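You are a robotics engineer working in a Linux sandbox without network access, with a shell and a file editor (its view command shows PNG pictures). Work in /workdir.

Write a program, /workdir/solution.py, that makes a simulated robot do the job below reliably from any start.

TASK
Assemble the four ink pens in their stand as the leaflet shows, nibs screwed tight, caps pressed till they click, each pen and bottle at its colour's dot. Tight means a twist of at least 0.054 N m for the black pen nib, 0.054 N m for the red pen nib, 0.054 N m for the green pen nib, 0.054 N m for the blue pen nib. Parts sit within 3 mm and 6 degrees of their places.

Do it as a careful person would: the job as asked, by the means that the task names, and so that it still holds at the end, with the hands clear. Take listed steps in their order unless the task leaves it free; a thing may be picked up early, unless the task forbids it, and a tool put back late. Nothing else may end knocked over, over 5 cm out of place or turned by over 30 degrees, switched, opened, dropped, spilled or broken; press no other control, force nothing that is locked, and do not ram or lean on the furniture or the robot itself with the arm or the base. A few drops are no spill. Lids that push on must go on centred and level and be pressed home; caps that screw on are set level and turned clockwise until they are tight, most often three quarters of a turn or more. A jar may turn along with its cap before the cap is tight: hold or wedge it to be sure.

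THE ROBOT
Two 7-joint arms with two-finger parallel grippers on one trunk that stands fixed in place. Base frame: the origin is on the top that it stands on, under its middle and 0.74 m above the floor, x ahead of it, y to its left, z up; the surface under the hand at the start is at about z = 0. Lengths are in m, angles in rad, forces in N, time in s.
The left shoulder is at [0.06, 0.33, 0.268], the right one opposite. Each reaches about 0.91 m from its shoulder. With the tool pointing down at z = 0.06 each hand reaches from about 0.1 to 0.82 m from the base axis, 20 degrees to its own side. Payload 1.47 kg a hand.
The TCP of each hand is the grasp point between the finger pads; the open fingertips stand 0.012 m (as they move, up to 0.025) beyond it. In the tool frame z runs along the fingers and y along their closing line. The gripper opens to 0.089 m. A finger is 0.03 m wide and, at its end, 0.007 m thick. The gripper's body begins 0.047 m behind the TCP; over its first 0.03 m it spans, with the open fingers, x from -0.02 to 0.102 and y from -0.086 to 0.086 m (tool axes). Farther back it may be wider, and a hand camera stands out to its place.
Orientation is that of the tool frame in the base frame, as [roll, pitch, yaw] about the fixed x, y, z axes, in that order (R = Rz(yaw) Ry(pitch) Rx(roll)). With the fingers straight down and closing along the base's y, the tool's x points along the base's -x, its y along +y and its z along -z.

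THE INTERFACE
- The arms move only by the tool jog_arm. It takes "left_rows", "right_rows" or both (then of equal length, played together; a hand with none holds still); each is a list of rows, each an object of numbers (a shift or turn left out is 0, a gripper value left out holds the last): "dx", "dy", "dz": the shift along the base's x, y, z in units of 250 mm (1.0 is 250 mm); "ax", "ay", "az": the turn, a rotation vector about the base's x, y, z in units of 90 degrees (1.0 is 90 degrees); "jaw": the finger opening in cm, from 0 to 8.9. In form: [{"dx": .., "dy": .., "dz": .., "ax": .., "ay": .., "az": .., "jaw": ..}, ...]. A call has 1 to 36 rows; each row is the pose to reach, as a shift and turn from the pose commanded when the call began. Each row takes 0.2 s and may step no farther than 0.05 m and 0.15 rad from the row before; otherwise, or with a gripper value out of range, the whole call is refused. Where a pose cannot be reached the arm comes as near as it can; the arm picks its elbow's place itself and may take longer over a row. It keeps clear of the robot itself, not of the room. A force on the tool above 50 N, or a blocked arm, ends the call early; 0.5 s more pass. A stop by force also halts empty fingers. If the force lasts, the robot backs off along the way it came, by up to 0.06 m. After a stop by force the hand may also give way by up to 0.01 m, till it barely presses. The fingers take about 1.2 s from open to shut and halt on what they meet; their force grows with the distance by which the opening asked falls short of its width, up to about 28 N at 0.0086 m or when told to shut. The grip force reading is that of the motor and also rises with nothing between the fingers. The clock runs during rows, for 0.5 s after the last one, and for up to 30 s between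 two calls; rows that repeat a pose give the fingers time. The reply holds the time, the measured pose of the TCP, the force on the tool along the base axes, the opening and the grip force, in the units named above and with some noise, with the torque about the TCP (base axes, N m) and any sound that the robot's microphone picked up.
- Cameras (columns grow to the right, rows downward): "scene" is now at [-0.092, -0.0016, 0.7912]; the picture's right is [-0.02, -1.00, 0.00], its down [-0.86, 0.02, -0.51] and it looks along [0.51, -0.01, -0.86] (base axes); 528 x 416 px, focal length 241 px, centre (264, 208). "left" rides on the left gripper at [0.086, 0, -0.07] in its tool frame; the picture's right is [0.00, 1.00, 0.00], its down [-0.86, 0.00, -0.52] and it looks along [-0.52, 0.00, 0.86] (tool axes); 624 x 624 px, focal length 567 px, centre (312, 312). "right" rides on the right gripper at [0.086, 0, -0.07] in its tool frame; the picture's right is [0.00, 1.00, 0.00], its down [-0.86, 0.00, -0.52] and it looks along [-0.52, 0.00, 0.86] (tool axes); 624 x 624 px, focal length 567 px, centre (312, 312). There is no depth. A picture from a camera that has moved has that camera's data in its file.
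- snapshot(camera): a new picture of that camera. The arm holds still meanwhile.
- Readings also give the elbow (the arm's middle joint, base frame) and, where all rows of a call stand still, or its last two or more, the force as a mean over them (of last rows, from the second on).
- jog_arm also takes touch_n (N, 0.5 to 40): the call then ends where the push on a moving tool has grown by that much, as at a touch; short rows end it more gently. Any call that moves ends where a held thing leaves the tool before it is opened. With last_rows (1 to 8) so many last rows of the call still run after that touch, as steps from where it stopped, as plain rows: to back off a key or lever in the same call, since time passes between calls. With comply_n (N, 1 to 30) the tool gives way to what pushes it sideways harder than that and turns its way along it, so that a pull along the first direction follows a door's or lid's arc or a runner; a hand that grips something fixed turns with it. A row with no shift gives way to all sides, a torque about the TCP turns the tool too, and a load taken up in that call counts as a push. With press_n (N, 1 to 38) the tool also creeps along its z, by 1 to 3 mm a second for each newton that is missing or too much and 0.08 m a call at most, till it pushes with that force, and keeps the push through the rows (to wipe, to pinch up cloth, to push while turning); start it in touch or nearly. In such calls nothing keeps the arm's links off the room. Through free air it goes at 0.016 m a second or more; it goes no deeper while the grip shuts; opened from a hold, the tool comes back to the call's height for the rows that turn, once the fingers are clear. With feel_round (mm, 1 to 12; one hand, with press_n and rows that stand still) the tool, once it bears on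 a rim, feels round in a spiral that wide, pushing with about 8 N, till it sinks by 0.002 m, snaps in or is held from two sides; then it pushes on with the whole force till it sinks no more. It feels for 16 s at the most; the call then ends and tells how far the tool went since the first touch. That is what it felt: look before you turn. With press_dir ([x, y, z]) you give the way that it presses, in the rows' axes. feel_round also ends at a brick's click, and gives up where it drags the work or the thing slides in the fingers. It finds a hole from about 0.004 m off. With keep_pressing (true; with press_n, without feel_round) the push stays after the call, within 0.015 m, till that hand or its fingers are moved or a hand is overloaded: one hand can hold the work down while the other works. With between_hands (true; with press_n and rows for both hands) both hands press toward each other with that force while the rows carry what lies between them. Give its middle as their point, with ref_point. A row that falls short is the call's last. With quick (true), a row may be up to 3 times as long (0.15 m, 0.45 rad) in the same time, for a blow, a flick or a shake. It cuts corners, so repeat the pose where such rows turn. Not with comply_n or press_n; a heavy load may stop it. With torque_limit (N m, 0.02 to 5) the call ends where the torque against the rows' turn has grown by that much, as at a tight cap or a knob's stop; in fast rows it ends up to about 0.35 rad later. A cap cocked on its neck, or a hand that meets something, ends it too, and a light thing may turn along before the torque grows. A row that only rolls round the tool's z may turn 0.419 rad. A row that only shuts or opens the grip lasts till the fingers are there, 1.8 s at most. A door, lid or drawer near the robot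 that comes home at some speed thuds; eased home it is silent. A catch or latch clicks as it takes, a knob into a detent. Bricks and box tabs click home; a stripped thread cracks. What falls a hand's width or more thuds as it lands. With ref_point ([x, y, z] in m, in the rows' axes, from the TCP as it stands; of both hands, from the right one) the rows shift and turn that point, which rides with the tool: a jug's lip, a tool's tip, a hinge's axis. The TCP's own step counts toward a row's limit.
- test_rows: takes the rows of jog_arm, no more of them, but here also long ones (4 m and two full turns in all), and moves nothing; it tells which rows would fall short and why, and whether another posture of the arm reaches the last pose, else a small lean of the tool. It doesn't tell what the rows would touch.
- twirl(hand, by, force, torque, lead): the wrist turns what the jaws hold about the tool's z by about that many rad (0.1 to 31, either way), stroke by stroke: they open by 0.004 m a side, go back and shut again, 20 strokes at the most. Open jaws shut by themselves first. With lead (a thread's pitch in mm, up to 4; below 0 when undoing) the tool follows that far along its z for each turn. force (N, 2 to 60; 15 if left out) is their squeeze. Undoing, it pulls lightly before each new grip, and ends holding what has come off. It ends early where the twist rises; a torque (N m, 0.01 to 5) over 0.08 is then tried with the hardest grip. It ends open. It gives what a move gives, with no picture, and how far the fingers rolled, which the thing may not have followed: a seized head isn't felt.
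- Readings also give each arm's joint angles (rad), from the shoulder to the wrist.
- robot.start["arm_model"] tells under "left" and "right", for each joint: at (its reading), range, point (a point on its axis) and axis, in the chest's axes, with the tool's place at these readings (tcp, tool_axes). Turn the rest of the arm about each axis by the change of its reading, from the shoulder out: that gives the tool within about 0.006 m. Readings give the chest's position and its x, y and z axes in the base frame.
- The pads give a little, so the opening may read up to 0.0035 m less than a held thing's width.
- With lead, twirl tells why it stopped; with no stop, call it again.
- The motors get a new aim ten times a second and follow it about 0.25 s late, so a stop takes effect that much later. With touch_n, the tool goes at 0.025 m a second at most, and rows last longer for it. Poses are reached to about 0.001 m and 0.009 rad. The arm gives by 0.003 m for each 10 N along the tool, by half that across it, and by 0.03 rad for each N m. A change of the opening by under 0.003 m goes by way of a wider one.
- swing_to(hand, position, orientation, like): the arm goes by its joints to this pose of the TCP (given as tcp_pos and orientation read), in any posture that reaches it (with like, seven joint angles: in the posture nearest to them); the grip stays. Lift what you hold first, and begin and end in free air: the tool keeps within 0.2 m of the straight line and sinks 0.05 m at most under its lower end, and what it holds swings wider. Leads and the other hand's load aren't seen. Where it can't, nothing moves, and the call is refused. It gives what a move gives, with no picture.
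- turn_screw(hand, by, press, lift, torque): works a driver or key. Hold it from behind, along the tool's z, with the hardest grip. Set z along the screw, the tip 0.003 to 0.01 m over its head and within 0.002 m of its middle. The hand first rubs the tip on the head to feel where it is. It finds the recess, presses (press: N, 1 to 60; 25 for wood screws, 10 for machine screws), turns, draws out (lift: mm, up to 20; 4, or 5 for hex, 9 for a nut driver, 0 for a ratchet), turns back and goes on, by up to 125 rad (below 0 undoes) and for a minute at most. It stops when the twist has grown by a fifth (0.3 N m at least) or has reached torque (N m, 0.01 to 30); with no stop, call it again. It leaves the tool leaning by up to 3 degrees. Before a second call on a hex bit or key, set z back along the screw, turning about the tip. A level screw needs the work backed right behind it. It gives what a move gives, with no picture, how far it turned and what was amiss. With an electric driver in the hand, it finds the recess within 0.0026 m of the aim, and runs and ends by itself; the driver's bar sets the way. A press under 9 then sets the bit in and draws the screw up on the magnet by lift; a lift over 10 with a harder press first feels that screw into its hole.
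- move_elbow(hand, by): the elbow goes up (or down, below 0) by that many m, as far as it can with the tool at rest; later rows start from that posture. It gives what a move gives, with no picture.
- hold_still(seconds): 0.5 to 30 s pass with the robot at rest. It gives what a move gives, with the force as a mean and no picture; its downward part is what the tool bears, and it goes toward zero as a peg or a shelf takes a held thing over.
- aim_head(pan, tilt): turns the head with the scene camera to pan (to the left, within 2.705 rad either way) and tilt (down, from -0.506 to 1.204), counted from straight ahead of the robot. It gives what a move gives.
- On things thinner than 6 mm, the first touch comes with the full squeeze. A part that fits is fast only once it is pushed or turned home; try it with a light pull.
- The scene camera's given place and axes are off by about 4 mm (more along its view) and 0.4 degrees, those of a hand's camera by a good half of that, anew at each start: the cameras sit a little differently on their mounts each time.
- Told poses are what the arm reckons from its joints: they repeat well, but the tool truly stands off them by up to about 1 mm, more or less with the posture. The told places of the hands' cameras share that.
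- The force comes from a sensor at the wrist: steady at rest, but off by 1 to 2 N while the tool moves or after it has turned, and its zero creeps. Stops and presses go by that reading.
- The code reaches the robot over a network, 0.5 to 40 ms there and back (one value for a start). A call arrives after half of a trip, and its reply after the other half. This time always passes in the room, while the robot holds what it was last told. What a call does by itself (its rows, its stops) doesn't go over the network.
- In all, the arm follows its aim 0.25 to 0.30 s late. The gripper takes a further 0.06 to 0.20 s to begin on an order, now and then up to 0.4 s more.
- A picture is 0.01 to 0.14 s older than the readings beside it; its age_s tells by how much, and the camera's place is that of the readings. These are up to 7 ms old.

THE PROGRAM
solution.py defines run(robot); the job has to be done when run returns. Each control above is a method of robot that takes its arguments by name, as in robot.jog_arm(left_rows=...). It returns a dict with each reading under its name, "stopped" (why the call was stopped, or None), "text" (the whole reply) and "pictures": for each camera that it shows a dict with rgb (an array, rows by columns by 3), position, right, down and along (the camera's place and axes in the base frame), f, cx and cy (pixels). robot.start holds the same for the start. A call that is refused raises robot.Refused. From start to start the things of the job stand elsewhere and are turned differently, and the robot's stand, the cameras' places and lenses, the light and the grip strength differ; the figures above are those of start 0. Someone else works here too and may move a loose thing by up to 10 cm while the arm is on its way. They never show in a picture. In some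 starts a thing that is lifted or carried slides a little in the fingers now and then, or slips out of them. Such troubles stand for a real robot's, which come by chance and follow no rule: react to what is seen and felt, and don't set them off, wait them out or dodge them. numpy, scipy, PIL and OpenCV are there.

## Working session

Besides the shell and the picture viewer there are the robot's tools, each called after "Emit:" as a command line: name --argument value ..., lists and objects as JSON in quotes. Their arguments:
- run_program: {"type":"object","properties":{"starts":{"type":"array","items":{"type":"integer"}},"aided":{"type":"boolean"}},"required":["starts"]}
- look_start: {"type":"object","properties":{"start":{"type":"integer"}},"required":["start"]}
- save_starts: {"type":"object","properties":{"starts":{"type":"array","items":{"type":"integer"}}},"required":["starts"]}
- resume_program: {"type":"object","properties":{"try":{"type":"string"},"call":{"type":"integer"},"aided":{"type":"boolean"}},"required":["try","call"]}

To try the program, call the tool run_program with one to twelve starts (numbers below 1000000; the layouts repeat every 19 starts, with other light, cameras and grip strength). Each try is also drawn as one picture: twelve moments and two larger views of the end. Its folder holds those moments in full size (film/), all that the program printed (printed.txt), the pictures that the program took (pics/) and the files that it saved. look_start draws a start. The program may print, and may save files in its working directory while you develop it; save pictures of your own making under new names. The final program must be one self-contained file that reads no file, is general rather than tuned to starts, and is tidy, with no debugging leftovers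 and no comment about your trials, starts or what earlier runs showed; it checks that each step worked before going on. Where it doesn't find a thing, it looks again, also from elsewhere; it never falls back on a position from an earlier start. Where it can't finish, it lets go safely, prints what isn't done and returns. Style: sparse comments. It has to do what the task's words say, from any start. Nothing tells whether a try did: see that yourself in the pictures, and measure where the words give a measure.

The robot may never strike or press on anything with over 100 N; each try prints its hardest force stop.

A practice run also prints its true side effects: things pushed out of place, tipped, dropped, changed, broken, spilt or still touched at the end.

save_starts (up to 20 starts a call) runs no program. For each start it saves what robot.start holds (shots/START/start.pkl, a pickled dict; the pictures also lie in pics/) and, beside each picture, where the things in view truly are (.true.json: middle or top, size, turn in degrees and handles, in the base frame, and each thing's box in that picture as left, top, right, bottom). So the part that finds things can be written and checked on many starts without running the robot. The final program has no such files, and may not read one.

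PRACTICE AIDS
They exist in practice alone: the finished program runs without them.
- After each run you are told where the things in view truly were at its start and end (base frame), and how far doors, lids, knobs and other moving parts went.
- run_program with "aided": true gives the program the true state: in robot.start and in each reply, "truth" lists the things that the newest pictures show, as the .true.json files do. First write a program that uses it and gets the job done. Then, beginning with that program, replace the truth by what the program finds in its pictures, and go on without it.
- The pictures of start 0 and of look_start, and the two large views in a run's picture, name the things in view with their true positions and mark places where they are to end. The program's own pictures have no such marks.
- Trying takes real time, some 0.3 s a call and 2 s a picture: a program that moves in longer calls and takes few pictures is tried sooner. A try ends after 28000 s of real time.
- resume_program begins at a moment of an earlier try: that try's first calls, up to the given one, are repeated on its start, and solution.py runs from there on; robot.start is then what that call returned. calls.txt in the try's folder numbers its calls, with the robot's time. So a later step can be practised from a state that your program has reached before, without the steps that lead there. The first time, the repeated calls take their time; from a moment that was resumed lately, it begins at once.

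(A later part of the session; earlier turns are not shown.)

```bash
cd /workdir && cat dev/src/70_job.py
```

```text
# ---------------------------------------------------------------- the job

@dataclass(frozen=True)
class Seat:
    """Heights in mm at which a part's foot enters, comes to rest and ends, and that the fingers must stay above."""
    mouth: float
    rest: float
    home: float
    ledge: float


SEATS = {"barrel": Seat(28, 6, 6, 28), "cartridge": Seat(90, 28, 28, 90), "nib": Seat(104, 89.4, 86, 86),
         "cap": Seat(128, 87.5, 86, 86), "bottle": Seat(28, 6, 6, 28)}
SEAT_VIEWS = ((1.0, 0.95, 0.2), (2.4, 0.8, 0.2))
NIB_TORQUE = 0.1
NIB_LEAD = 1.1
LEAST_THREAD = 3 * PI
ROUNDS, ATTEMPTS = 3, 5


class Job(Worker):
    def __init__(self, robot):
        super().__init__(robot)
        self.rolled = {}
        self.fastened = set()
        self.boldness = 0.0

    def seat_pose(self, key, height, yaw=0.0):
        stand = self.scene.stand
        return level(*stand([0, self.scene.places[key[1]], 0])[:2], height * MM, stand.yaw + yaw)

    def as_seated(self, key):
        seat = SEATS[key[0]]
        return Part(*key, self.seat_pose(key, seat.home if key in self.fastened else seat.rest))

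    def in_seat(self, part):
        due = self.as_seated(part.key)
        aside, above = norm((part.middle - due.middle)[:2]), part.middle[2] - due.middle[2]
        return aside < 4 * MM and -6 * MM < above < 2.5 * MM and part.pose.axis[2] > 0.99

    def cheapest(self, arm, options, jaw, obstacles, count=1):
        """The best of some (cost, tool pose) options that the arm can reach from above with room for the hand."""
        def beaten(cost):
            return len(rated) >= count and cost >= rated[count - 1][0]

        boxes, rated = hand_boxes(jaw), []
        options = [(cost + self.boldness * self.random.random(), tool) for cost, tool in options]
        for cost, tool in sorted(options, key=lambda option: option[0]):
            if beaten(cost):
                break
            if lowest(tool, BODY_BOXES) < 4 * MM or lowest(tool, boxes) < MM or clearance(tool, boxes, self.body) < 0.016:
                continue
            gap = clearance(tool, boxes, obstacles, 0.012)
            cost += 1.5 * ramp(gap, 0.012, 0) ** 2
            if gap < 1.4 * MM or beaten(cost):
                continue
            cost += self.effort(arm, tool, obstacles)
            if cost < np.inf and all(clearance(tool.shifted(UP * rise), boxes, obstacles, 0.002) > 1.4 * MM
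                                     for rise in (0.015, 0.03, 0.05, 0.07, 0.1)):
                rated = sorted(rated + [(cost, tool)], key=lambda option: option[0])
        return rated[:count]

    def seatings(self, arm, held):
        """The best way to hold this part in its seat, as a list of one (cost, tool pose) or none."""
        seat, options = SEATS[held.kind], []
        for yaw in np.radians(np.arange(0, 360, 60 if held.kind == "barrel" else 15)):
            tool = self.seat_pose(held.key, seat.rest, yaw) @ held.pose.inverse()
            short = (seat.ledge + 2) * MM - lowest(tool, finger_boxes(held.shape.width))
            cost = 0.2 * abs(wrap(yaw_and_lean(tool)[0] - arm.sense * PI / 2))
            if short < (seat.mouth - seat.rest - 7) * MM:
                options.append((cost, tool.shifted(UP * max(0, short))))
        obstacles = self.obstacles(held.key)
        beside = np.linalg.norm((obstacles - self.seat_pose(held.key, 0).p)[:, :2], axis=1) > 0.012
        return self.cheapest(arm, options, held.shape.width + JAW_MARGIN, obstacles[beside])

    def plan_pick(self, part, to_seat):
        """The arm, the grasp and the opening with which to take the part, or None."""
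        floor = self.scene.floor
        grasps = list(any_grasps(part, floor) if not to_seat else
                      standing_grasps(part) if part.upright else lying_grasps(part, floor))
        for jaw in part.shape.width + np.array([1, 0.5]) * JAW_MARGIN:
            plans = []
            for rank, arm in enumerate(self.nearest_arms(part.middle)):
                for cost, tool in self.cheapest(arm, grasps, jaw, self.obstacles(part.key), 5):
                    if not any(plan[0] < cost + rank + 0.5 for plan in plans):
                        endings = self.seatings(arm, gripped(part, tool)) if to_seat else [(0, None)]
                        plans += [(cost + rank + more, arm, tool) for more, _ in endings]
                if any(plan[0] < 1.5 for plan in plans):
                    break
            if plans:
                note(" plans", to_seat, *[(c, a.side, yaw_and_lean(t)[0], norm(yaw_and_lean(t)[1])) for c, a, t in sorted(plans, key=lambda p: p[0])[:2]], jaw)
                return *min(plans, key=lambda plan: plan[0])[1:], jaw
        return None

    def descend(self, arm, part, tool, jaw):
        """Looks at the part from above, and lowers the hand to it. Returns the part as it was seen."""
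        rise = UP * (max(SAFE_HEIGHT, part.top + 0.015) - lowest(tool, hand_boxes(jaw)))
        self.go(arm, tool.shifted(rise), max(jaw, part.shape.width + JAW_MARGIN))
        seen = self.scene.confirm(part, [arm.look()], 3 * MM)
        if not seen:
            raise Trouble("it is no longer where it was")
        tool = seen.pose @ part.pose.inverse() @ tool
        tool = tool.turned(turn_vector(part.pose.R @ seen.pose.R.T) * [1, 1, 0], tool(PAD_MIDDLE))
        arm.move(tool.shifted(rise - 4 * MM * UP), jaw=jaw)
        arm.move(tool, 5 * MM, touch_n=4)
        if arm.pose.p[2] > tool.p[2] + 2.5 * MM:
            raise Trouble("the hand met something on its way down")
        return seen

    def pick(self, part, arm, grasp, jaw):
        seen = self.descend(arm, part, grasp, jaw)
        arm.set_jaw(0)
        note(" shut", arm.opening * 1000, (arm.pose.inverse() @ seen.pose).p * 1000, arm.read("ft_force"))
        if abs(arm.opening - part.shape.width) > 3 * MM:
            raise Trouble("the fingers did not close on it")
        arm.held = gripped(seen, arm.pose, arm.opening)
        del self.scene.parts[part.key]
        arm.move(arm.aim.shifted(UP * 0.03), 0.01)
        self.check_hold(arm)

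    def nudge(self, part):
        """Pushes a lying part by one end to where there is more room round it."""
        def room(shift):
            return min(things.query(core + shift)[0].min() - part.shape.radius, 0.025)

        obstacles, way, floor = self.obstacles(part.key), bearing(part.pose.axis), self.scene.floor
        things = cKDTree(obstacles[obstacles[:, 2] > floor(part.middle)[0] + 2 * MM])
        core = np.linspace(part.at(0), part.at(part.shape.length), 9)
        pushes = [(heading(way + end), length * heading(way + end + veer))
                  for end, length, veer in itertools.product((0, PI), (0.03, 0.05), (0, 0.55, -0.55))]
        pushes = [(along, shift) for along, shift in pushes
                  if min(room(share * shift) for share in (0.25, 0.5, 0.75, 1)) > min(room(0), 0) - MM]
        pushes.sort(key=lambda push: 0.05 * norm(push[1]) - room(push[1]) + 0.02 * self.boldness * self.random.random())
        for (along, shift), arm in itertools.product(pushes, self.nearest_arms(part.middle)):
            behind, shift = part.middle - along * (part.shape.length / 2 + 0.012), shift + along * 0.005
            options = [(2 * abs(tilt) + 40 * abs(aside), pinch(behind, way + side, tilt, 0, floor, aside))
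                       for side in (PI / 2, -PI / 2) for tilt, aside in PINCHES]
            options = [(cost, tool) for cost, tool in options if all(
                clearance(tool.shifted(share * shift), hand_boxes(0), obstacles) > 1.4 * MM for share in (0.3, 0.65, 1))]
            for _, tool in self.cheapest(arm, options, 0, obstacles):
                note(" nudge", arm.side, shift * 1000)
                self.descend(arm, part, tool, 0)
                arm.move(arm.aim.shifted(shift), 4 * MM, touch_n=5)
                arm.move(arm.aim.shifted(-4 * MM * along))
                self.scene.put(part.placed(part.pose.shifted(shift)))
                return
        raise Trouble("there is no room to get at it")

    def fetch(self, part):
        """Takes the part up; one that cannot be taken so as to go into its seat is moved to a better place first."""
        if plan := self.plan_pick(part, to_seat=True):
            self.pick(part, *plan)
            return
        if plan := self.plan_pick(part, to_seat=False):
            self.pick(part, *plan)
            self.set_down(plan[0])
        else:
            self.nudge(part)
        raise Trouble("it had to be moved first")

    def check_hold(self, arm):
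        if not arm.holds:
            raise Trouble("it slipped out of the fingers")

    def refit_held(self, arm, picture):
        """Measures how the part sits in the fingers, and tells how far its foot has moved in them."""
        def place(x, _=None):
            return arm.pose @ start.turned([0, x[3], 0], PAD_MIDDLE).shifted(x[:3])

        self.check_hold(arm)
        held, fits = gripped(arm.held, level(0, 0, 0), arm.opening), []
        for pitch, slide in itertools.product((0, 0.2, -0.2, 0.4, -0.4, 0.6, -0.6, 0.8, -0.8), (0, 5, 10, 15, 20, -5)):
            start = held.pose.shifted(-slide * MM * held.pose.axis).turned([0, pitch, 0], PAD_MIDDLE)
            x, support = fit_edges(held.shape, [picture], place, [2 * MM, 0.8 * MM, 2 * MM, 0.06 if pitch else 0.03],
                                   (24, 10, 4, 3))
            fits.append((support - 0.05 * bool(fits) - 0.05 * bool(pitch), arm.pose.inverse() @ place(x)))
            if fits[-1][0] > 0.8:
                break
        support, pose = max(fits, key=lambda fit: fit[0])
        note(" in hand", (held.placed(pose).middle - arm.held.middle) * 1000, swing(held.pose.axis, pose.axis)[1], support, fits[0][0], len(fits))
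        if support < 0.5:
            raise Trouble("it cannot be made out in the fingers")
        arm.held = held.placed(pose)
        return norm(pose.p - held.pose.p)

    def drift(self, picture):
        """How far the stand seems shifted from this posture."""
        stand = self.scene.stand
        x, support = fit_edges(STAND, [picture], lambda x, _: stand.shifted(x), np.array([0.6, 0.6, 0.2]) * MM,
                               (5, 3), self.scene.parts.values())
        note(" drift", x * 1000, support)
        return x * [1, 1, 0] * (support > 0.5 and norm(x) < 2 * MM)

    def line_up(self, arm):
        """Brings the held part over its seat, and returns the pose that it is to have there."""
        for _ in range(3):
            ways = self.seatings(arm, arm.held)
            if not ways:
                raise Trouble("there is no room to put it in")
            target = ways[0][1] @ arm.held.pose
            self.go(arm, ways[0][1].shifted(UP * ((SEATS[arm.held.kind].mouth + 16) * MM - target.p[2])))
            picture = arm.look()
            if self.refit_held(arm, picture) < 3 * MM:
                break
        jitter = min(self.boldness, 1) * 1.5 * MM * heading(self.random.uniform(0, 2 * PI))
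        return target.shifted(self.drift(picture) + jitter)

    def insert(self, arm):
        """Lowers the held part into its seat, and keeps hold of it."""
        def tool_at(height):
            return target.shifted(UP * (height * MM - target.p[2])) @ arm.held.pose.inverse()

        def lower(force):
            arm.move(tool_at(deepest), 3 * MM, touch_n=force)
            self.check_hold(arm)
            note(" lowered", arm.pose(arm.held.pose.p)[2] / MM, deepest, arm.read("ft_force"))
            return arm.pose(arm.held.pose.p)[2] / MM

        seat, target = SEATS[arm.held.kind], self.line_up(arm)
        deepest = max(seat.rest - 1.5, seat.ledge + 1.5 - lowest(tool_at(0), finger_boxes(arm.opening)) / MM)
        arm.move(tool_at(seat.mouth + 8))
        foot = lower(4)
        if deepest + 4.5 < foot < seat.mouth - 1.5:
            foot = lower(9)
        if foot > deepest + 4.5 and not self.seen_seated(arm.held.key, [arm.look()]):
            raise Trouble("it does not go in")

    def put_in(self, arm):
        key, clicks = arm.held.key, self.link.clicks
        self.insert(arm)
        plumb = arm.pose.axis[2] < -np.cos(0.035) and norm(arm.held.pose.p[:2]) < MM
        if key[0] == "cap":
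            self.press(arm, key, clicks, (11, 15) if plumb else ())
        self.scene.put(self.as_seated(key))
        arm.held = None
        if key[0] == "nib" and plumb:
            self.screw(arm, key)
        self.let_go(arm, self.scene.parts[key])
        self.inspect(key, [arm.look()])

    def let_go(self, arm, part):
        arm.set_jaw(part.shape.width + JAW_MARGIN)
        self.lift(arm, part.top + 0.02)

    def lift(self, arm, height):
        rise = height - lowest(arm.aim, hand_boxes(arm.opening, arm.held))
        if rise > 0:
            arm.move(arm.aim.shifted(UP * rise), 0.015)

    def seen_seated(self, key, pictures):
        seen = self.scene.confirm_seated(self.as_seated(key), pictures)
        return seen if seen and self.in_seat(seen) else None

    def inspect(self, key, pictures):
        """Checks that the part is in its seat, from the side too if these pictures leave a doubt."""
        due, seen = self.as_seated(key), self.seen_seated(key, pictures)
        if not seen:
            pictures = self.look_at(due.at(due.shape.length), SEAT_VIEWS)
            seen = self.scene.confirm_seated(due, pictures, (SEATS[key[0]].mouth + 2) * MM)
        if not seen:
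            raise Trouble("it is not in its seat")
        self.scene.put(seen)
        if not self.in_seat(seen):
            raise Trouble("it sits too high or askew")

    def reach_seated(self, key, height, jaw):
        """Lowers an upright hand over a seated part, until its fingertips are at this height on the part."""
        part = self.as_seated(key)
        for arm in sorted(self.arms, key=lambda arm: arm.parked):
            options = [(0.2 * abs(turned), tool_pose(part.at(height + fingertip(jaw)), arm.sense * PI / 2 + turned))
                       for turned in np.radians(np.arange(-180, 180, 15))]
            for _, tool in self.cheapest(arm, options, jaw, self.obstacles(key)):
                self.go(arm, tool.shifted(UP * (part.shape.length - height + 0.025)), part.shape.width + JAW_MARGIN)
                seen = self.seen_seated(key, [arm.look()])
                if not seen:
                    raise Trouble("it is not in its seat")
                tool = tool.shifted((seen.at(height) - part.at(height)) * [1, 1, 0])
                arm.set_jaw(jaw)
                arm.move(tool.shifted(UP * (part.shape.length - height + 0.012)))
                arm.move(tool, 4 * MM, touch_n=4)
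                if arm.pose.p[2] > tool.p[2] + 5 * MM:
                    raise Trouble("the hand met something on its way down")
                return arm
        raise Trouble("there is no room to get at it")

    def twirl(self, arm, angle):
        """Tells how far the fingers rolled, and why they stopped if they did."""
        reply = self.link.call("twirl", hand=arm.side, by=angle, lead=float(np.sign(angle) * NIB_LEAD),
                               torque=NIB_TORQUE if angle > 0 else 2 * NIB_TORQUE)
        arm.forget_aim()
        note(" twirl", angle, reply.get("fingers rolled"), reply["stopped"])
        return abs(float(reply.get("fingers rolled", 0))), reply["stopped"] or ""

    def screw(self, arm, key):
        """Turns the nib until the twist is reached. One that binds early is cocked, and is undone again."""
        for angle in (24, 8):
            rolled, stop = self.twirl(arm, angle)
            self.rolled[key] = self.rolled.get(key, 0.0) + rolled
            if stop:
                break
        if "twist" not in stop:
            raise Trouble("it did not screw tight")
        if self.rolled[key] < LEAST_THREAD:
            self.twirl(arm, -self.rolled.pop(key) - 1)
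            raise Trouble("its thread binds")
        self.fastened.add(key)

    def press(self, arm, key, clicks, forces):
        """Presses harder and harder until a click is heard beyond this count."""
        for force in forces:
            if self.link.clicks == clicks:
                arm.follow([arm.aim] * 3, press_n=force, press_dir=[0, 0, -1])
                note(" press", force, self.link.clicks - clicks, arm.pose.p * 1000)
        if self.link.clicks > clicks:
            self.fastened.add(key)

    def fasten(self, key):
        """Screws on a nib or presses home a cap that rests loose on its pen."""
        shape, clicks = SHAPES[key[0]], self.link.clicks
        if key[0] == "nib":
            arm = self.reach_seated(key, GRIPS["nib"][0] * MM, shape.width + JAW_MARGIN)
            self.screw(arm, key)
            self.let_go(arm, self.scene.parts[key])
        else:
            arm = self.reach_seated(key, shape.length, 0)
            self.press(arm, key, clicks, (12, 18, 26))
            self.lift(arm, self.as_seated(key).at(shape.length)[2] + 0.02)
            arm.set_jaw(shape.width + JAW_MARGIN)
            if key not in self.fastened:
                raise Trouble("it did not click")
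        self.inspect(key, [arm.look()])

    def find(self, key):
        scene, due = self.scene, self.as_seated(key)
        side = 1 if key[0] in ("barrel", "cartridge") else -1
        near = scene.lost[key].middle if key in scene.lost else scene.stand([0, 0.3 * side, 0])
        if norm((near - due.middle)[:2]) < 0.03:
            with contextlib.suppress(Trouble):
                self.inspect(key, [])
        if key not in scene.parts:
            self.search(key, near)

    def advance(self, key):
        """Does the next thing that the part needs."""
        part, carriers = self.scene.parts.get(key), [arm for arm in self.arms if arm.held]
        note("ADVANCE", key, part, len(carriers))
        if carriers:
            self.put_in(carriers[0])
        elif not part:
            self.find(key)
        elif not self.in_seat(part):
            self.fetch(part)
        elif key[0] in ("nib", "cap") and key not in self.fastened:
            self.fasten(key)
        else:
            self.scene.seated.add(key)

    def recover(self, key):
        """Lifts the hand clear. Unless the part is still in the fingers, it has to be found anew."""
        for arm in self.arms:
            if arm.held:
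                arm.set_jaw(0)
            if arm.held and not arm.holds:
                part, arm.held = arm.held, None
                self.scene.put(part.placed(level(*arm.pose(part.middle)[:2], 0)))
            if not arm.parked:
                if not arm.held and arm.read("finger_force") > 2:
                    arm.set_jaw(min(arm.opening + JAW_MARGIN, WIDE_OPEN))
                self.lift(arm, 0.15)
        self.scene.lose(key)

    def set_down(self, arm):
        """Puts the held part on the nearest free spot of the table: standing if it is held so and stout, else lying."""
        held, obstacles, tool = arm.held, self.obstacles(), arm.pose
        axis = (tool @ held.pose).axis
        if axis[2] < 0.98 or held.kind == "cartridge":
            ways = [tool.turned(tool.R[:, 1] * angle, tool.p) for angle in np.arange(-2, 2, 0.02)]
            tool = min((way for way in ways if way.axis[2] < -0.45 and way.R[2, 0] > -0.6),
                       key=lambda way: abs((way @ held.pose).axis[2]))
        skin = (tool @ held.pose)(SKINS[held.kind])
        under = tool(held.middle) * [1, 1, 0] + UP * (min(lowest(tool, finger_boxes(arm.opening)), skin[:, 2].min()) - TIP_GAP)
        spots = TABLE_CELLS[::15, ::15].reshape(-1, 3)
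        room = cKDTree(obstacles[:, :2]).query(spots[:, :2])[0] - norm(np.ptp(skin[:, :2], axis=0)) / 2
        handy = (np.linalg.norm((spots - arm.chain.shoulder)[:, :2], axis=1) > 0.25) & (spots[:, 0] > 0.08)
        options = [(3 * norm(spot - under) + 0.1 * abs(yaw), tool.shifted(spot - under).turned(UP * yaw, spot))
                   for spot in spots[(room > 0.045) & handy & self.scene.on_table(spots, -0.1)]
                   if arm in self.nearest_arms(spot) for yaw in np.arange(-4, 4) * PI / 4]
        for _, tool in self.cheapest(arm, options, held.shape.width + JAW_MARGIN, obstacles):
            self.go(arm, tool.shifted(UP * SAFE_HEIGHT))
            arm.move(tool, 4 * MM, touch_n=4)
            part, arm.held = held.placed(arm.pose @ held.pose), None
            note(" set down", part)
            self.scene.put(part)
            self.let_go(arm, part)
            return
        raise Trouble("there is no free spot to set it down on")

    def install(self, key, round_):
        """Works on the part until it is done or has given too much trouble. Ends with empty hands."""
        for attempt in range(ATTEMPTS + 2):
            self.boldness = 0.4 * (max(0, attempt - 1) + round_)
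            try:
                while attempt < ATTEMPTS and key not in self.scene.seated:
                    self.advance(key)
                for arm in self.arms:
                    if arm.held:
                        self.set_down(arm)
                        self.scene.lose(key)
                return
            except Trouble as trouble:
                print(f"{key[1]} {key[0]}: {trouble}")
                note("TROUBLE", key, trouble)
                if isinstance(trouble, Missing):
                    return
                self.recover(key)
        raise Trouble(f"the {key[1]} {key[0]} cannot be put down")

    def step(self, kind):
        """Installs all parts of one kind; one that gives trouble is tried again after the others."""
        keys = sorted((key for key in ALL_PARTS if key[0] == kind), key=lambda key: -self.scene.places[key[1]])
        for round_, key in itertools.product(range(ROUNDS), keys):
            self.install(key, round_)
        return self.scene.seated.issuperset(keys)

    def work(self):
        try:
            self.find_bearings()
            all(self.step(kind) for kind in SEATS)
            for arm in self.arms:
                self.park(arm)
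        except Trouble as trouble:
            print(trouble)
        done = self.scene.seated if self.scene else ()
        missing = [f"{colour} {kind}" for kind, colour in ALL_PARTS if (kind, colour) not in done]
        print("Not done: " + ", ".join(missing) if missing else "The pens are assembled and the bottles are in place.")


def run(robot):
    Job(robot).work()
```

```bash
cd /workdir && cat dev/src/55_scene.py dev/src/60_hands.py
```

```text
# ---------------------------------------------------------------- the scene

WORK_AREA = np.array([0.4, 0.6])
ALL_PARTS = (list(itertools.product(("barrel", "cartridge", "nib", "cap"), INKS))
             + [("bottle", filling) for filling in FILLINGS])
RESTING_TILTS = {"barrel": [90], "cartridge": [90], "nib": [90, 108], "cap": [90], "bottle": [90]}


class Scene:
    """Where things were last seen."""

    def __init__(self, stand):
        self.fixtures = {"stand": stand}
        self.places = {}
        self.parts = {}
        self.lost = {}
        self.seated = set()

    @property
    def stand(self):
        return self.fixtures["stand"]

    def put(self, part):
        self.lost.pop(part.key, None)
        self.parts[part.key] = part

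    def lose(self, key):
        """The part has to be seen again; until then the hands keep clear of its last place."""
        if key in self.parts:
            self.lost[key] = self.parts.pop(key)

    def place_leaflet(self, pictures):
        leaflet = find_leaflet(pictures)
        if leaflet:
            self.fixtures["leaflet"] = leaflet

    def blocks(self):
        return [(self.fixtures[name], outline) for name, outline in OUTLINES.items() if name in self.fixtures]

    def floor(self, points):
        """The height of the surface under each point."""
        points = np.atleast_2d(points)
        heights = np.zeros(len(points))
        for pose, outline in self.blocks():
            local = pose.inverse()(points)
            heights[((local > outline.min(0) - 3 * MM) & (local < outline.max(0) + 3 * MM))[:, :2].all(1)] = pose.p[2]
        return heights

    def on_table(self, points, margin=0.0):
        return (np.abs(self.stand.inverse()(points)[:, :2]) < WORK_AREA + margin).all(1)

    def sunk(self, part):
        """How deep a standing part is in a hole."""
        depth = self.floor(part.pose.p)[0] - part.pose.p[2]
        return min(depth, 22 * MM) if part.upright and depth > 5 * MM else 0.0

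    def others(self, key):
        return [part for part in self.parts.values() if part.key != key]

    def obstacles(self, but=None):
        return np.vstack([pose(SKINS[name]) for name, pose in self.fixtures.items()]
                         + [part.pose(SKINS[part.kind]) for key, part in (self.parts | self.lost).items() if key != but])

    def evidence(self, pictures, parts):
        evidence = Evidence(pictures)
        if "leaflet" in self.fixtures:
            evidence.cover(self.fixtures["leaflet"](LEAFLET_PRINT))
        for y in np.r_[PEN_HOLES, WELLS]:
            for spot in STAND_MARKS:
                evidence.cover(self.stand(spot + [0, y, 0]))
        for pose, outline in self.blocks():
            evidence.cover_shade(pose(outline) * [1, 1, 0])
        for part in parts:
            evidence.account_for(part)
        return evidence

    def likeness(self, part, evidence):
        score, views = evidence.likeness(telltales(*part.key, self.sunk(part)), part.pose.p[None], part.pose.axis[None])
        return float(score[0]), float(views[0])

    def fit(self, part, pictures, slack=2 * MM, free=False):
        """The part fitted to the pictures' edges, and the share of its edges that was found."""
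        def place(x, _=None):
            return part.pose.turned(x[3:], part.middle).shifted(x[:3])

        lift, lean = (slack, 0.1) if free else (0.4 * MM, 0.004)
        spin = 0.1 if part.kind == "barrel" or not part.upright else 1e-3
        reach = int(np.clip(2.5 * slack * max(picture.scale(part.middle) for picture in pictures), 5, 24))
        sunk = self.sunk(part)
        x, support = fit_edges(part.shape, pictures, place, [slack, slack, lift, lean, lean, spin], (reach, 4, 3),
                               self.others(part.key), part.pose.p[2] + sunk + MM if sunk else -1)
        return part.placed(place(x)), support

    def guesses(self, kind, height, blobs, leaning):
        """Ways in which a part could make these blobs: rows of its point at this height, its bearing and its tilt.

        Each set of rows comes with their spread and with how deep the part is then in a hole.
        """
        def rows(tilt, z):
            spots = np.array([picture.on_plane(centre, z) for picture, centre in blobs]).reshape(-1, 3)
            ways = np.arange(18) * PI / 9 if tilt else [0]
            return np.array([(*spot, way, tilt) for spot in spots[self.on_table(spots)] for way in ways]).reshape(-1, 5)

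        for tilt, floor in itertools.product(np.radians([0] + RESTING_TILTS[kind]), (0, BOARD_TOP, RACK_TOP, STAND_TOP)):
            resting = rows(tilt, floor + ((SHAPES[kind].profile - [height, 0]) @ [-np.cos(tilt), np.sin(tilt)]).max())
            yield resting[np.abs(self.floor(resting[:, :3]) - floor) < MM], [3 * MM, 3 * MM, 0, 0.12, 0], 0.0
        if "rack" in self.fixtures and kind in ("barrel", "cartridge"):
            rack, sunk = self.fixtures["rack"], RACK_TOP - RACK_FLOOR
            holes = rack(HOLDER_GRID + UP * (height - sunk))
            yield np.array([(*hole, rack.yaw, 0) for hole in holes]), [MM, MM, 0, 0, 0], sunk
        if leaning:
            grid = itertools.product(np.radians(np.arange(20, 170, 20)), np.arange(0.012, 0.07, 0.01))
            yield np.vstack([rows(tilt, z) for tilt, z in grid]), [4 * MM, 4 * MM, 4 * MM, 0.15, 0.15], 0.0

    def candidates(self, evidence, colour, kinds, leaning):
        """Parts that would explain the blobs of this paint, the likeliest first, and whether their tilt is free."""
        def merit(rows):
            axes = directions(rows[:, 3], rows[:, 4])
            return evidence.likeness(telltales(kind, colour, sunk), rows[:, :3] - height * axes, axes)[0]

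        blobs, ranked = list(evidence.blobs(colour)), []
        for kind in sorted(set(kinds)):
            height = telltales(kind, colour)[0][0][[0, -1], 0].mean()
            for rows, spread, sunk in self.guesses(kind, height, blobs, kind == leaning):
                merits = np.concatenate([[]] + [merit(rows[i:i + 4000]) for i in range(0, len(rows), 4000)])
                rows = rows[np.argsort(-merits)[:np.sum(merits > 0.22)]]
                while len(rows):
                    near, free = np.linalg.norm(rows[:, :2] - rows[0, :2], axis=1) < 0.02, spread[4] > 0
                    row, score = climb(merit, rows[near][:200], np.array(spread), *((6, 100) if free else (3, 30)))
                    ranked.append((score, Part(kind, colour, resting_pose(row[:3], height, *row[3:])), free))
                    rows = rows[~near]
        ranked.sort(key=lambda entry: -entry[0])
        return [(part, free) for score, part, free in ranked if score > 0.3
                and not any(s > score + 0.2 and norm(rival.middle - part.middle) < 0.02 for s, rival, _ in ranked)][:30]

    def settle(self, part, pictures, free):
        """Fits the part as resting on its surface, or as leaning on something if that fits clearly better."""
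        fits = [(part, 0.0) if free else self.fit(part, pictures)]
        doubtful = free or 0.35 < fits[0][1] < 0.8 and not self.sunk(part)
        if doubtful and sum(picture.shows(part.middle)[0] for picture in pictures) > 1:
            leaning, support = self.fit(fits[0][0], pictures, 4 * MM, free=True)
            fits.append((leaning, support - 0.1))
        part, support = max(fits, key=lambda fit: fit[1])
        return part, support - 0.1 * (part.pose.axis[2] < -0.95)

    def spot_parts(self, pictures, known=(), wanted=(None, None)):
        """The parts that the pictures show besides the known ones. The wanted one may lean any way."""
        def rating(fit):
            score, views = self.likeness(fit[0], evidence)
            return (score + fit[1] + 0.2 * min(views, 2)) * (score > 0.3 and fit[1] > 0.5 and views > 0.4)

        evidence = self.evidence(pictures, known)
        taken, found = {part.key for part in known}, []
        for colour in ("green", "blue", "red", "black"):
            for _ in range(3):
                keys = [key for key in ALL_PARTS
                        if key not in taken and colour == ("black" if key[0] == "bottle" else key[1])]
                candidates = self.candidates(evidence, colour, [kind for kind, _ in keys], wanted in keys and wanted[0])
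                fits = [self.settle(option, pictures, free) for part, free in candidates
                        for option in lookalikes(part, pictures) if option.key in keys]
                count = len(found)
                while fits and rating(best := max(fits, key=rating)):
                    note("  spotted", best[0], self.likeness(best[0], evidence), best[1])
                    found.append(best[0])
                    taken.add(best[0].key)
                    evidence.account_for(best[0])
                    fits = [fit for fit in fits if fit[0].key not in taken]
                if len(found) == count:
                    break
        return found

    def confirm(self, part, pictures, slack=2 * MM):
        """The part refitted, if the pictures show it where it is thought to be."""
        fitted, support = self.fit(part, pictures, slack)
        score, views = self.likeness(fitted, Evidence(pictures))
        note("  confirm", part, (fitted.middle - part.middle) * 1000, score, views, support)
        return fitted if score > 0.2 and support > 0.4 and score + support > 0.85 else None

    def confirm_seated(self, part, pictures, highest=0.0):
        """The part refitted, if the pictures show it in this seat, or perched over it up to that height."""
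        def place(x, _=None):
            return start.turned([x[3], x[4], 0], start.p).shifted(x[:3])

        fits, lean = [], 0.04 if len(pictures) > 1 else 0.006
        for rise in np.arange(0, max(highest - part.pose.p[2], MM), 4 * MM):
            start = part.pose.shifted(UP * rise)
            x, support = fit_edges(part.shape, pictures, place, [0.7 * MM, 0.7 * MM, 1.5 * MM, lean, lean], (10, 4, 3),
                                   self.others(part.key), STAND_TOP + MM)
            fits.append((support - 0.1 * (rise > 0), part.placed(place(x))))
        support, fitted = max(fits, key=lambda fit: fit[0])
        score = self.likeness(fitted, Evidence(pictures))[0]
        note("  seated?", part, (fitted.middle - part.middle) * 1000, fitted.pose.axis * 1000, score, support, len(pictures))
        return fitted if support > 0.6 and (score > 0.2 or part.kind == "cartridge") else None

    def update(self, pictures, wanted=(None, None)):
        for name, pose in find_holders(pictures).items():
            if norm(self.fixtures.get(name, pose).p - pose.p) < 0.2:
                self.fixtures[name] = pose
        for key, part in list(self.parts.items()):
            if key not in self.seated and self.likeness(part, Evidence(pictures))[1] > 0.8:
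                self.lose(key)
        for part in self.spot_parts(pictures, list(self.parts.values()), wanted):
            self.put(part)


# ---------------------------------------------------------------- moving and looking

CALIBRATION_VIEWS = ((1.0, 0.85, 0.23), (1.2, 0.15, 0.24), (2.7, 0.54, 0.2), (4.1, 0.3, 0.3), (4.2, 0.62, 0.2))
SURVEY_VIEWS = ((1.0, 0.7, 0.34), (1.6, 0.2, 0.45), (2.2, 0.7, 0.34))


class Worker:
    """The two arms at the table. One works at a time while the other waits aside."""

    def __init__(self, robot):
        self.link = Link(robot)
        self.arms = [Arm(self.link, "left"), Arm(self.link, "right")]
        self.scene = None
        self.random = np.random.default_rng(0)
        posts = [arm.chain.shoulder * [1, 1, 0] for arm in self.arms] + [HEAD_POST]
        self.body = np.vstack([circle(np.interp(z, [0, 0.16], [0.07, 0.054]), z, 32) + post
                               for post in posts for z in np.arange(0, 0.32, 0.012)])

    def other(self, arm):
        return self.arms[arm is self.arms[0]]

    def nearest_arms(self, point):
        """The arms that can work at this point without coming near the other one, the nearer first."""
        near, far = sorted(self.arms, key=lambda arm: abs(point[1] - arm.chain.shoulder[1]))
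        shared = near.sense * (point[1] - self.scene.stand.p[1]) < 0.22 and norm((point - near.chain.shoulder)[:2]) > 0.22
        return [near, far] if shared else [near]

    def obstacles(self, but=None):
        return np.vstack([self.body, self.scene.obstacles(but)]) if self.scene else self.body

    def effort(self, arm, tool, obstacles):
        """How awkward this pose is for the arm; infinite if it is out of reach or too near to something."""
        joints = arm.chain.posture(tool)
        if joints is None or self.scene and not self.scene.on_table(link_balls(arm.chain, joints), 0.04).all():
            return np.inf
        gap = link_clearance(arm.chain, joints, obstacles)
        return strain(arm.chain, joints) + float(ramp(gap, 0.04, 0.01)) if gap > 0.01 else np.inf

    def travel(self, arm, goal, jaw=None):
        obstacles = np.vstack([self.obstacles(), arm_skin(self.other(arm))])
        poses = route(arm, goal, obstacles, jaw or arm.opening)
        if poses is None:
            raise Trouble(f"the {arm.side} arm has no clear way")
        stopped = arm.follow(poses, jaw)["stopped"]
        if stopped or norm(arm.pose.p - goal.p) > 5 * MM:
            raise Trouble(f"the {arm.side} arm did not arrive ({stopped})")
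        natural = arm.chain.posture(goal)
        if natural is not None:
            sag = arm.chain.forward(natural)[1][3, 2] - arm.chain.forward(arm.joints)[1][3, 2]
            if sag > 0.025:
                self.link.call("move_elbow", hand=arm.side, by=float(sag))

    def park(self, arm):
        if not arm.parked:
            aside = max(0.36, 0.47 + arm.sense * self.scene.stand.p[1]) if self.scene else 0.42
            self.travel(arm, tool_pose([0.33, arm.sense * aside, 0.33], arm.sense * 1.9), WIDE_OPEN)
            arm.parked = True

    def go(self, arm, goal, jaw=None):
        self.park(self.other(arm))
        arm.parked = False
        self.travel(arm, goal, jaw)

    def view(self, arm, target, turned, slant, distance):
        """A picture of the target as near to the wished-for view as the arm can take it, in a list of one or none."""
        azimuth, obstacles, boxes = bearing(target - arm.chain.shoulder), self.obstacles(), hand_boxes(WIDE_OPEN)
        for (slant, distance), more in itertools.product(((slant, distance), (slant, distance + 0.07), (0.85, 0.3)),
                                                         (0, 0.4, -0.4, 0.8, 1.4, 2.2, 3.0)):
            tool = view_pose(target, azimuth + arm.sense * (turned + more), slant, distance)
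            if (lowest(tool, boxes) > 0.08 and clearance(tool, boxes, obstacles) > 0.025
                    and self.effort(arm, tool, obstacles) < 1):
                try:
                    self.go(arm, tool, WIDE_OPEN)
                except Trouble as trouble:
                    note("view:", trouble)
                    continue
                return [arm.look()]
        note("no view", arm.side, target, turned)
        return []

    def views(self, arm, target, wishes, more=0.0):
        return [picture for turned, *rest in wishes for picture in self.view(arm, target, turned + more, *rest)]

    def find_bearings(self):
        """Finds the stand and the leaflet, and calibrates both hand cameras on the stand."""
        for x, y in ((0.31, -0.02), (0.31, 0.15), (0.31, -0.2), (0.42, 0.0), (0.22, 0.0)):
            pictures = self.view(self.arms[y < -0.1], np.array([x, y, 0.03]), 0.95, 0.2, 0.46)
            stand = pictures and find_stand(pictures[0])
            if stand:
                break
        else:
            raise Trouble("the stand is not in sight")
        self.scene = scene = Scene(level(*stand.p[:2], STAND_TOP, stand.yaw))
        self.arms[1].parked = False
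        pictures += self.look_behind_stand(self.arms[0])
        scene.place_leaflet(pictures)
        for arm in self.arms:
            self.calibrate(arm)
            own = [picture for picture in pictures if picture.side == arm.side]
            for picture in own:
                picture.correct(arm)
            pictures += self.views(arm, scene.stand([0.02, 0.32 * arm.sense, 0]), SURVEY_VIEWS)
            if not own:
                pictures += self.look_behind_stand(arm)
        scene.place_leaflet(pictures)
        scene.update(pictures)

    def look_behind_stand(self, arm):
        return [picture for y, turned in ((0.1, 1.0), (-0.1, 0.8))
                for picture in self.view(arm, self.scene.stand([0.12, y * arm.sense, 0]), turned, 0.5, 0.45)]

    def calibrate(self, arm):
        scene, pictures = self.scene, []
        for more in (0.0, 0.5, -0.3):
            pictures += self.views(arm, scene.stand([-0.01, 0, 0]), CALIBRATION_VIEWS, more)
            mount, stand, support = calibrate(pictures, scene.stand)
            note("cal", arm.side, mount.p * 1000, turn_vector(mount.R) * 1000, stand.p * 1000, stand.yaw, support, len(pictures))
            if support > 0.7 and len(pictures) > 3:
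                break
        else:
            raise Trouble(f"the {arm.side} camera does not show the stand clearly")
        if not self.other(arm).calibrated:
            scene.fixtures["stand"] = level(*stand.p[:2], STAND_TOP, stand.yaw)
        arm.mount, arm.offset, arm.calibrated = mount, scene.stand.p - stand.p, True
        for picture in pictures:
            picture.correct(arm)
        arm.white = white_balance(pictures, scene.stand)
        for picture in pictures:
            picture.correct(arm)
        scene.places = read_dots(pictures, scene.stand)

    def look_at(self, target, wishes, more=0.0):
        pictures = []
        for arm in self.nearest_arms(target):
            if len(pictures) < 2:
                pictures += self.views(arm, target, wishes, more)
        return pictures

    def search(self, key, near):
        """Looks round the table, first near this point, until the part is seen."""
        spots = self.scene.stand([(x, y, 0) for x in (-0.12, 0.12) for y in (-0.46, -0.23, 0, 0.23, 0.46)])
        spots = sorted(spots, key=lambda spot: norm(spot - near))
        for spot, more in [(near, 0.0), (near, 2.8)] + [(spot, self.random.uniform(0, 3)) for spot in spots]:
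            if pictures := self.look_at(spot * [1, 1, 0] + 0.02 * UP, SURVEY_VIEWS, more):
                self.scene.update(pictures, key)
            if key in self.scene.parts:
                return
        raise Missing("it is nowhere in sight")
```

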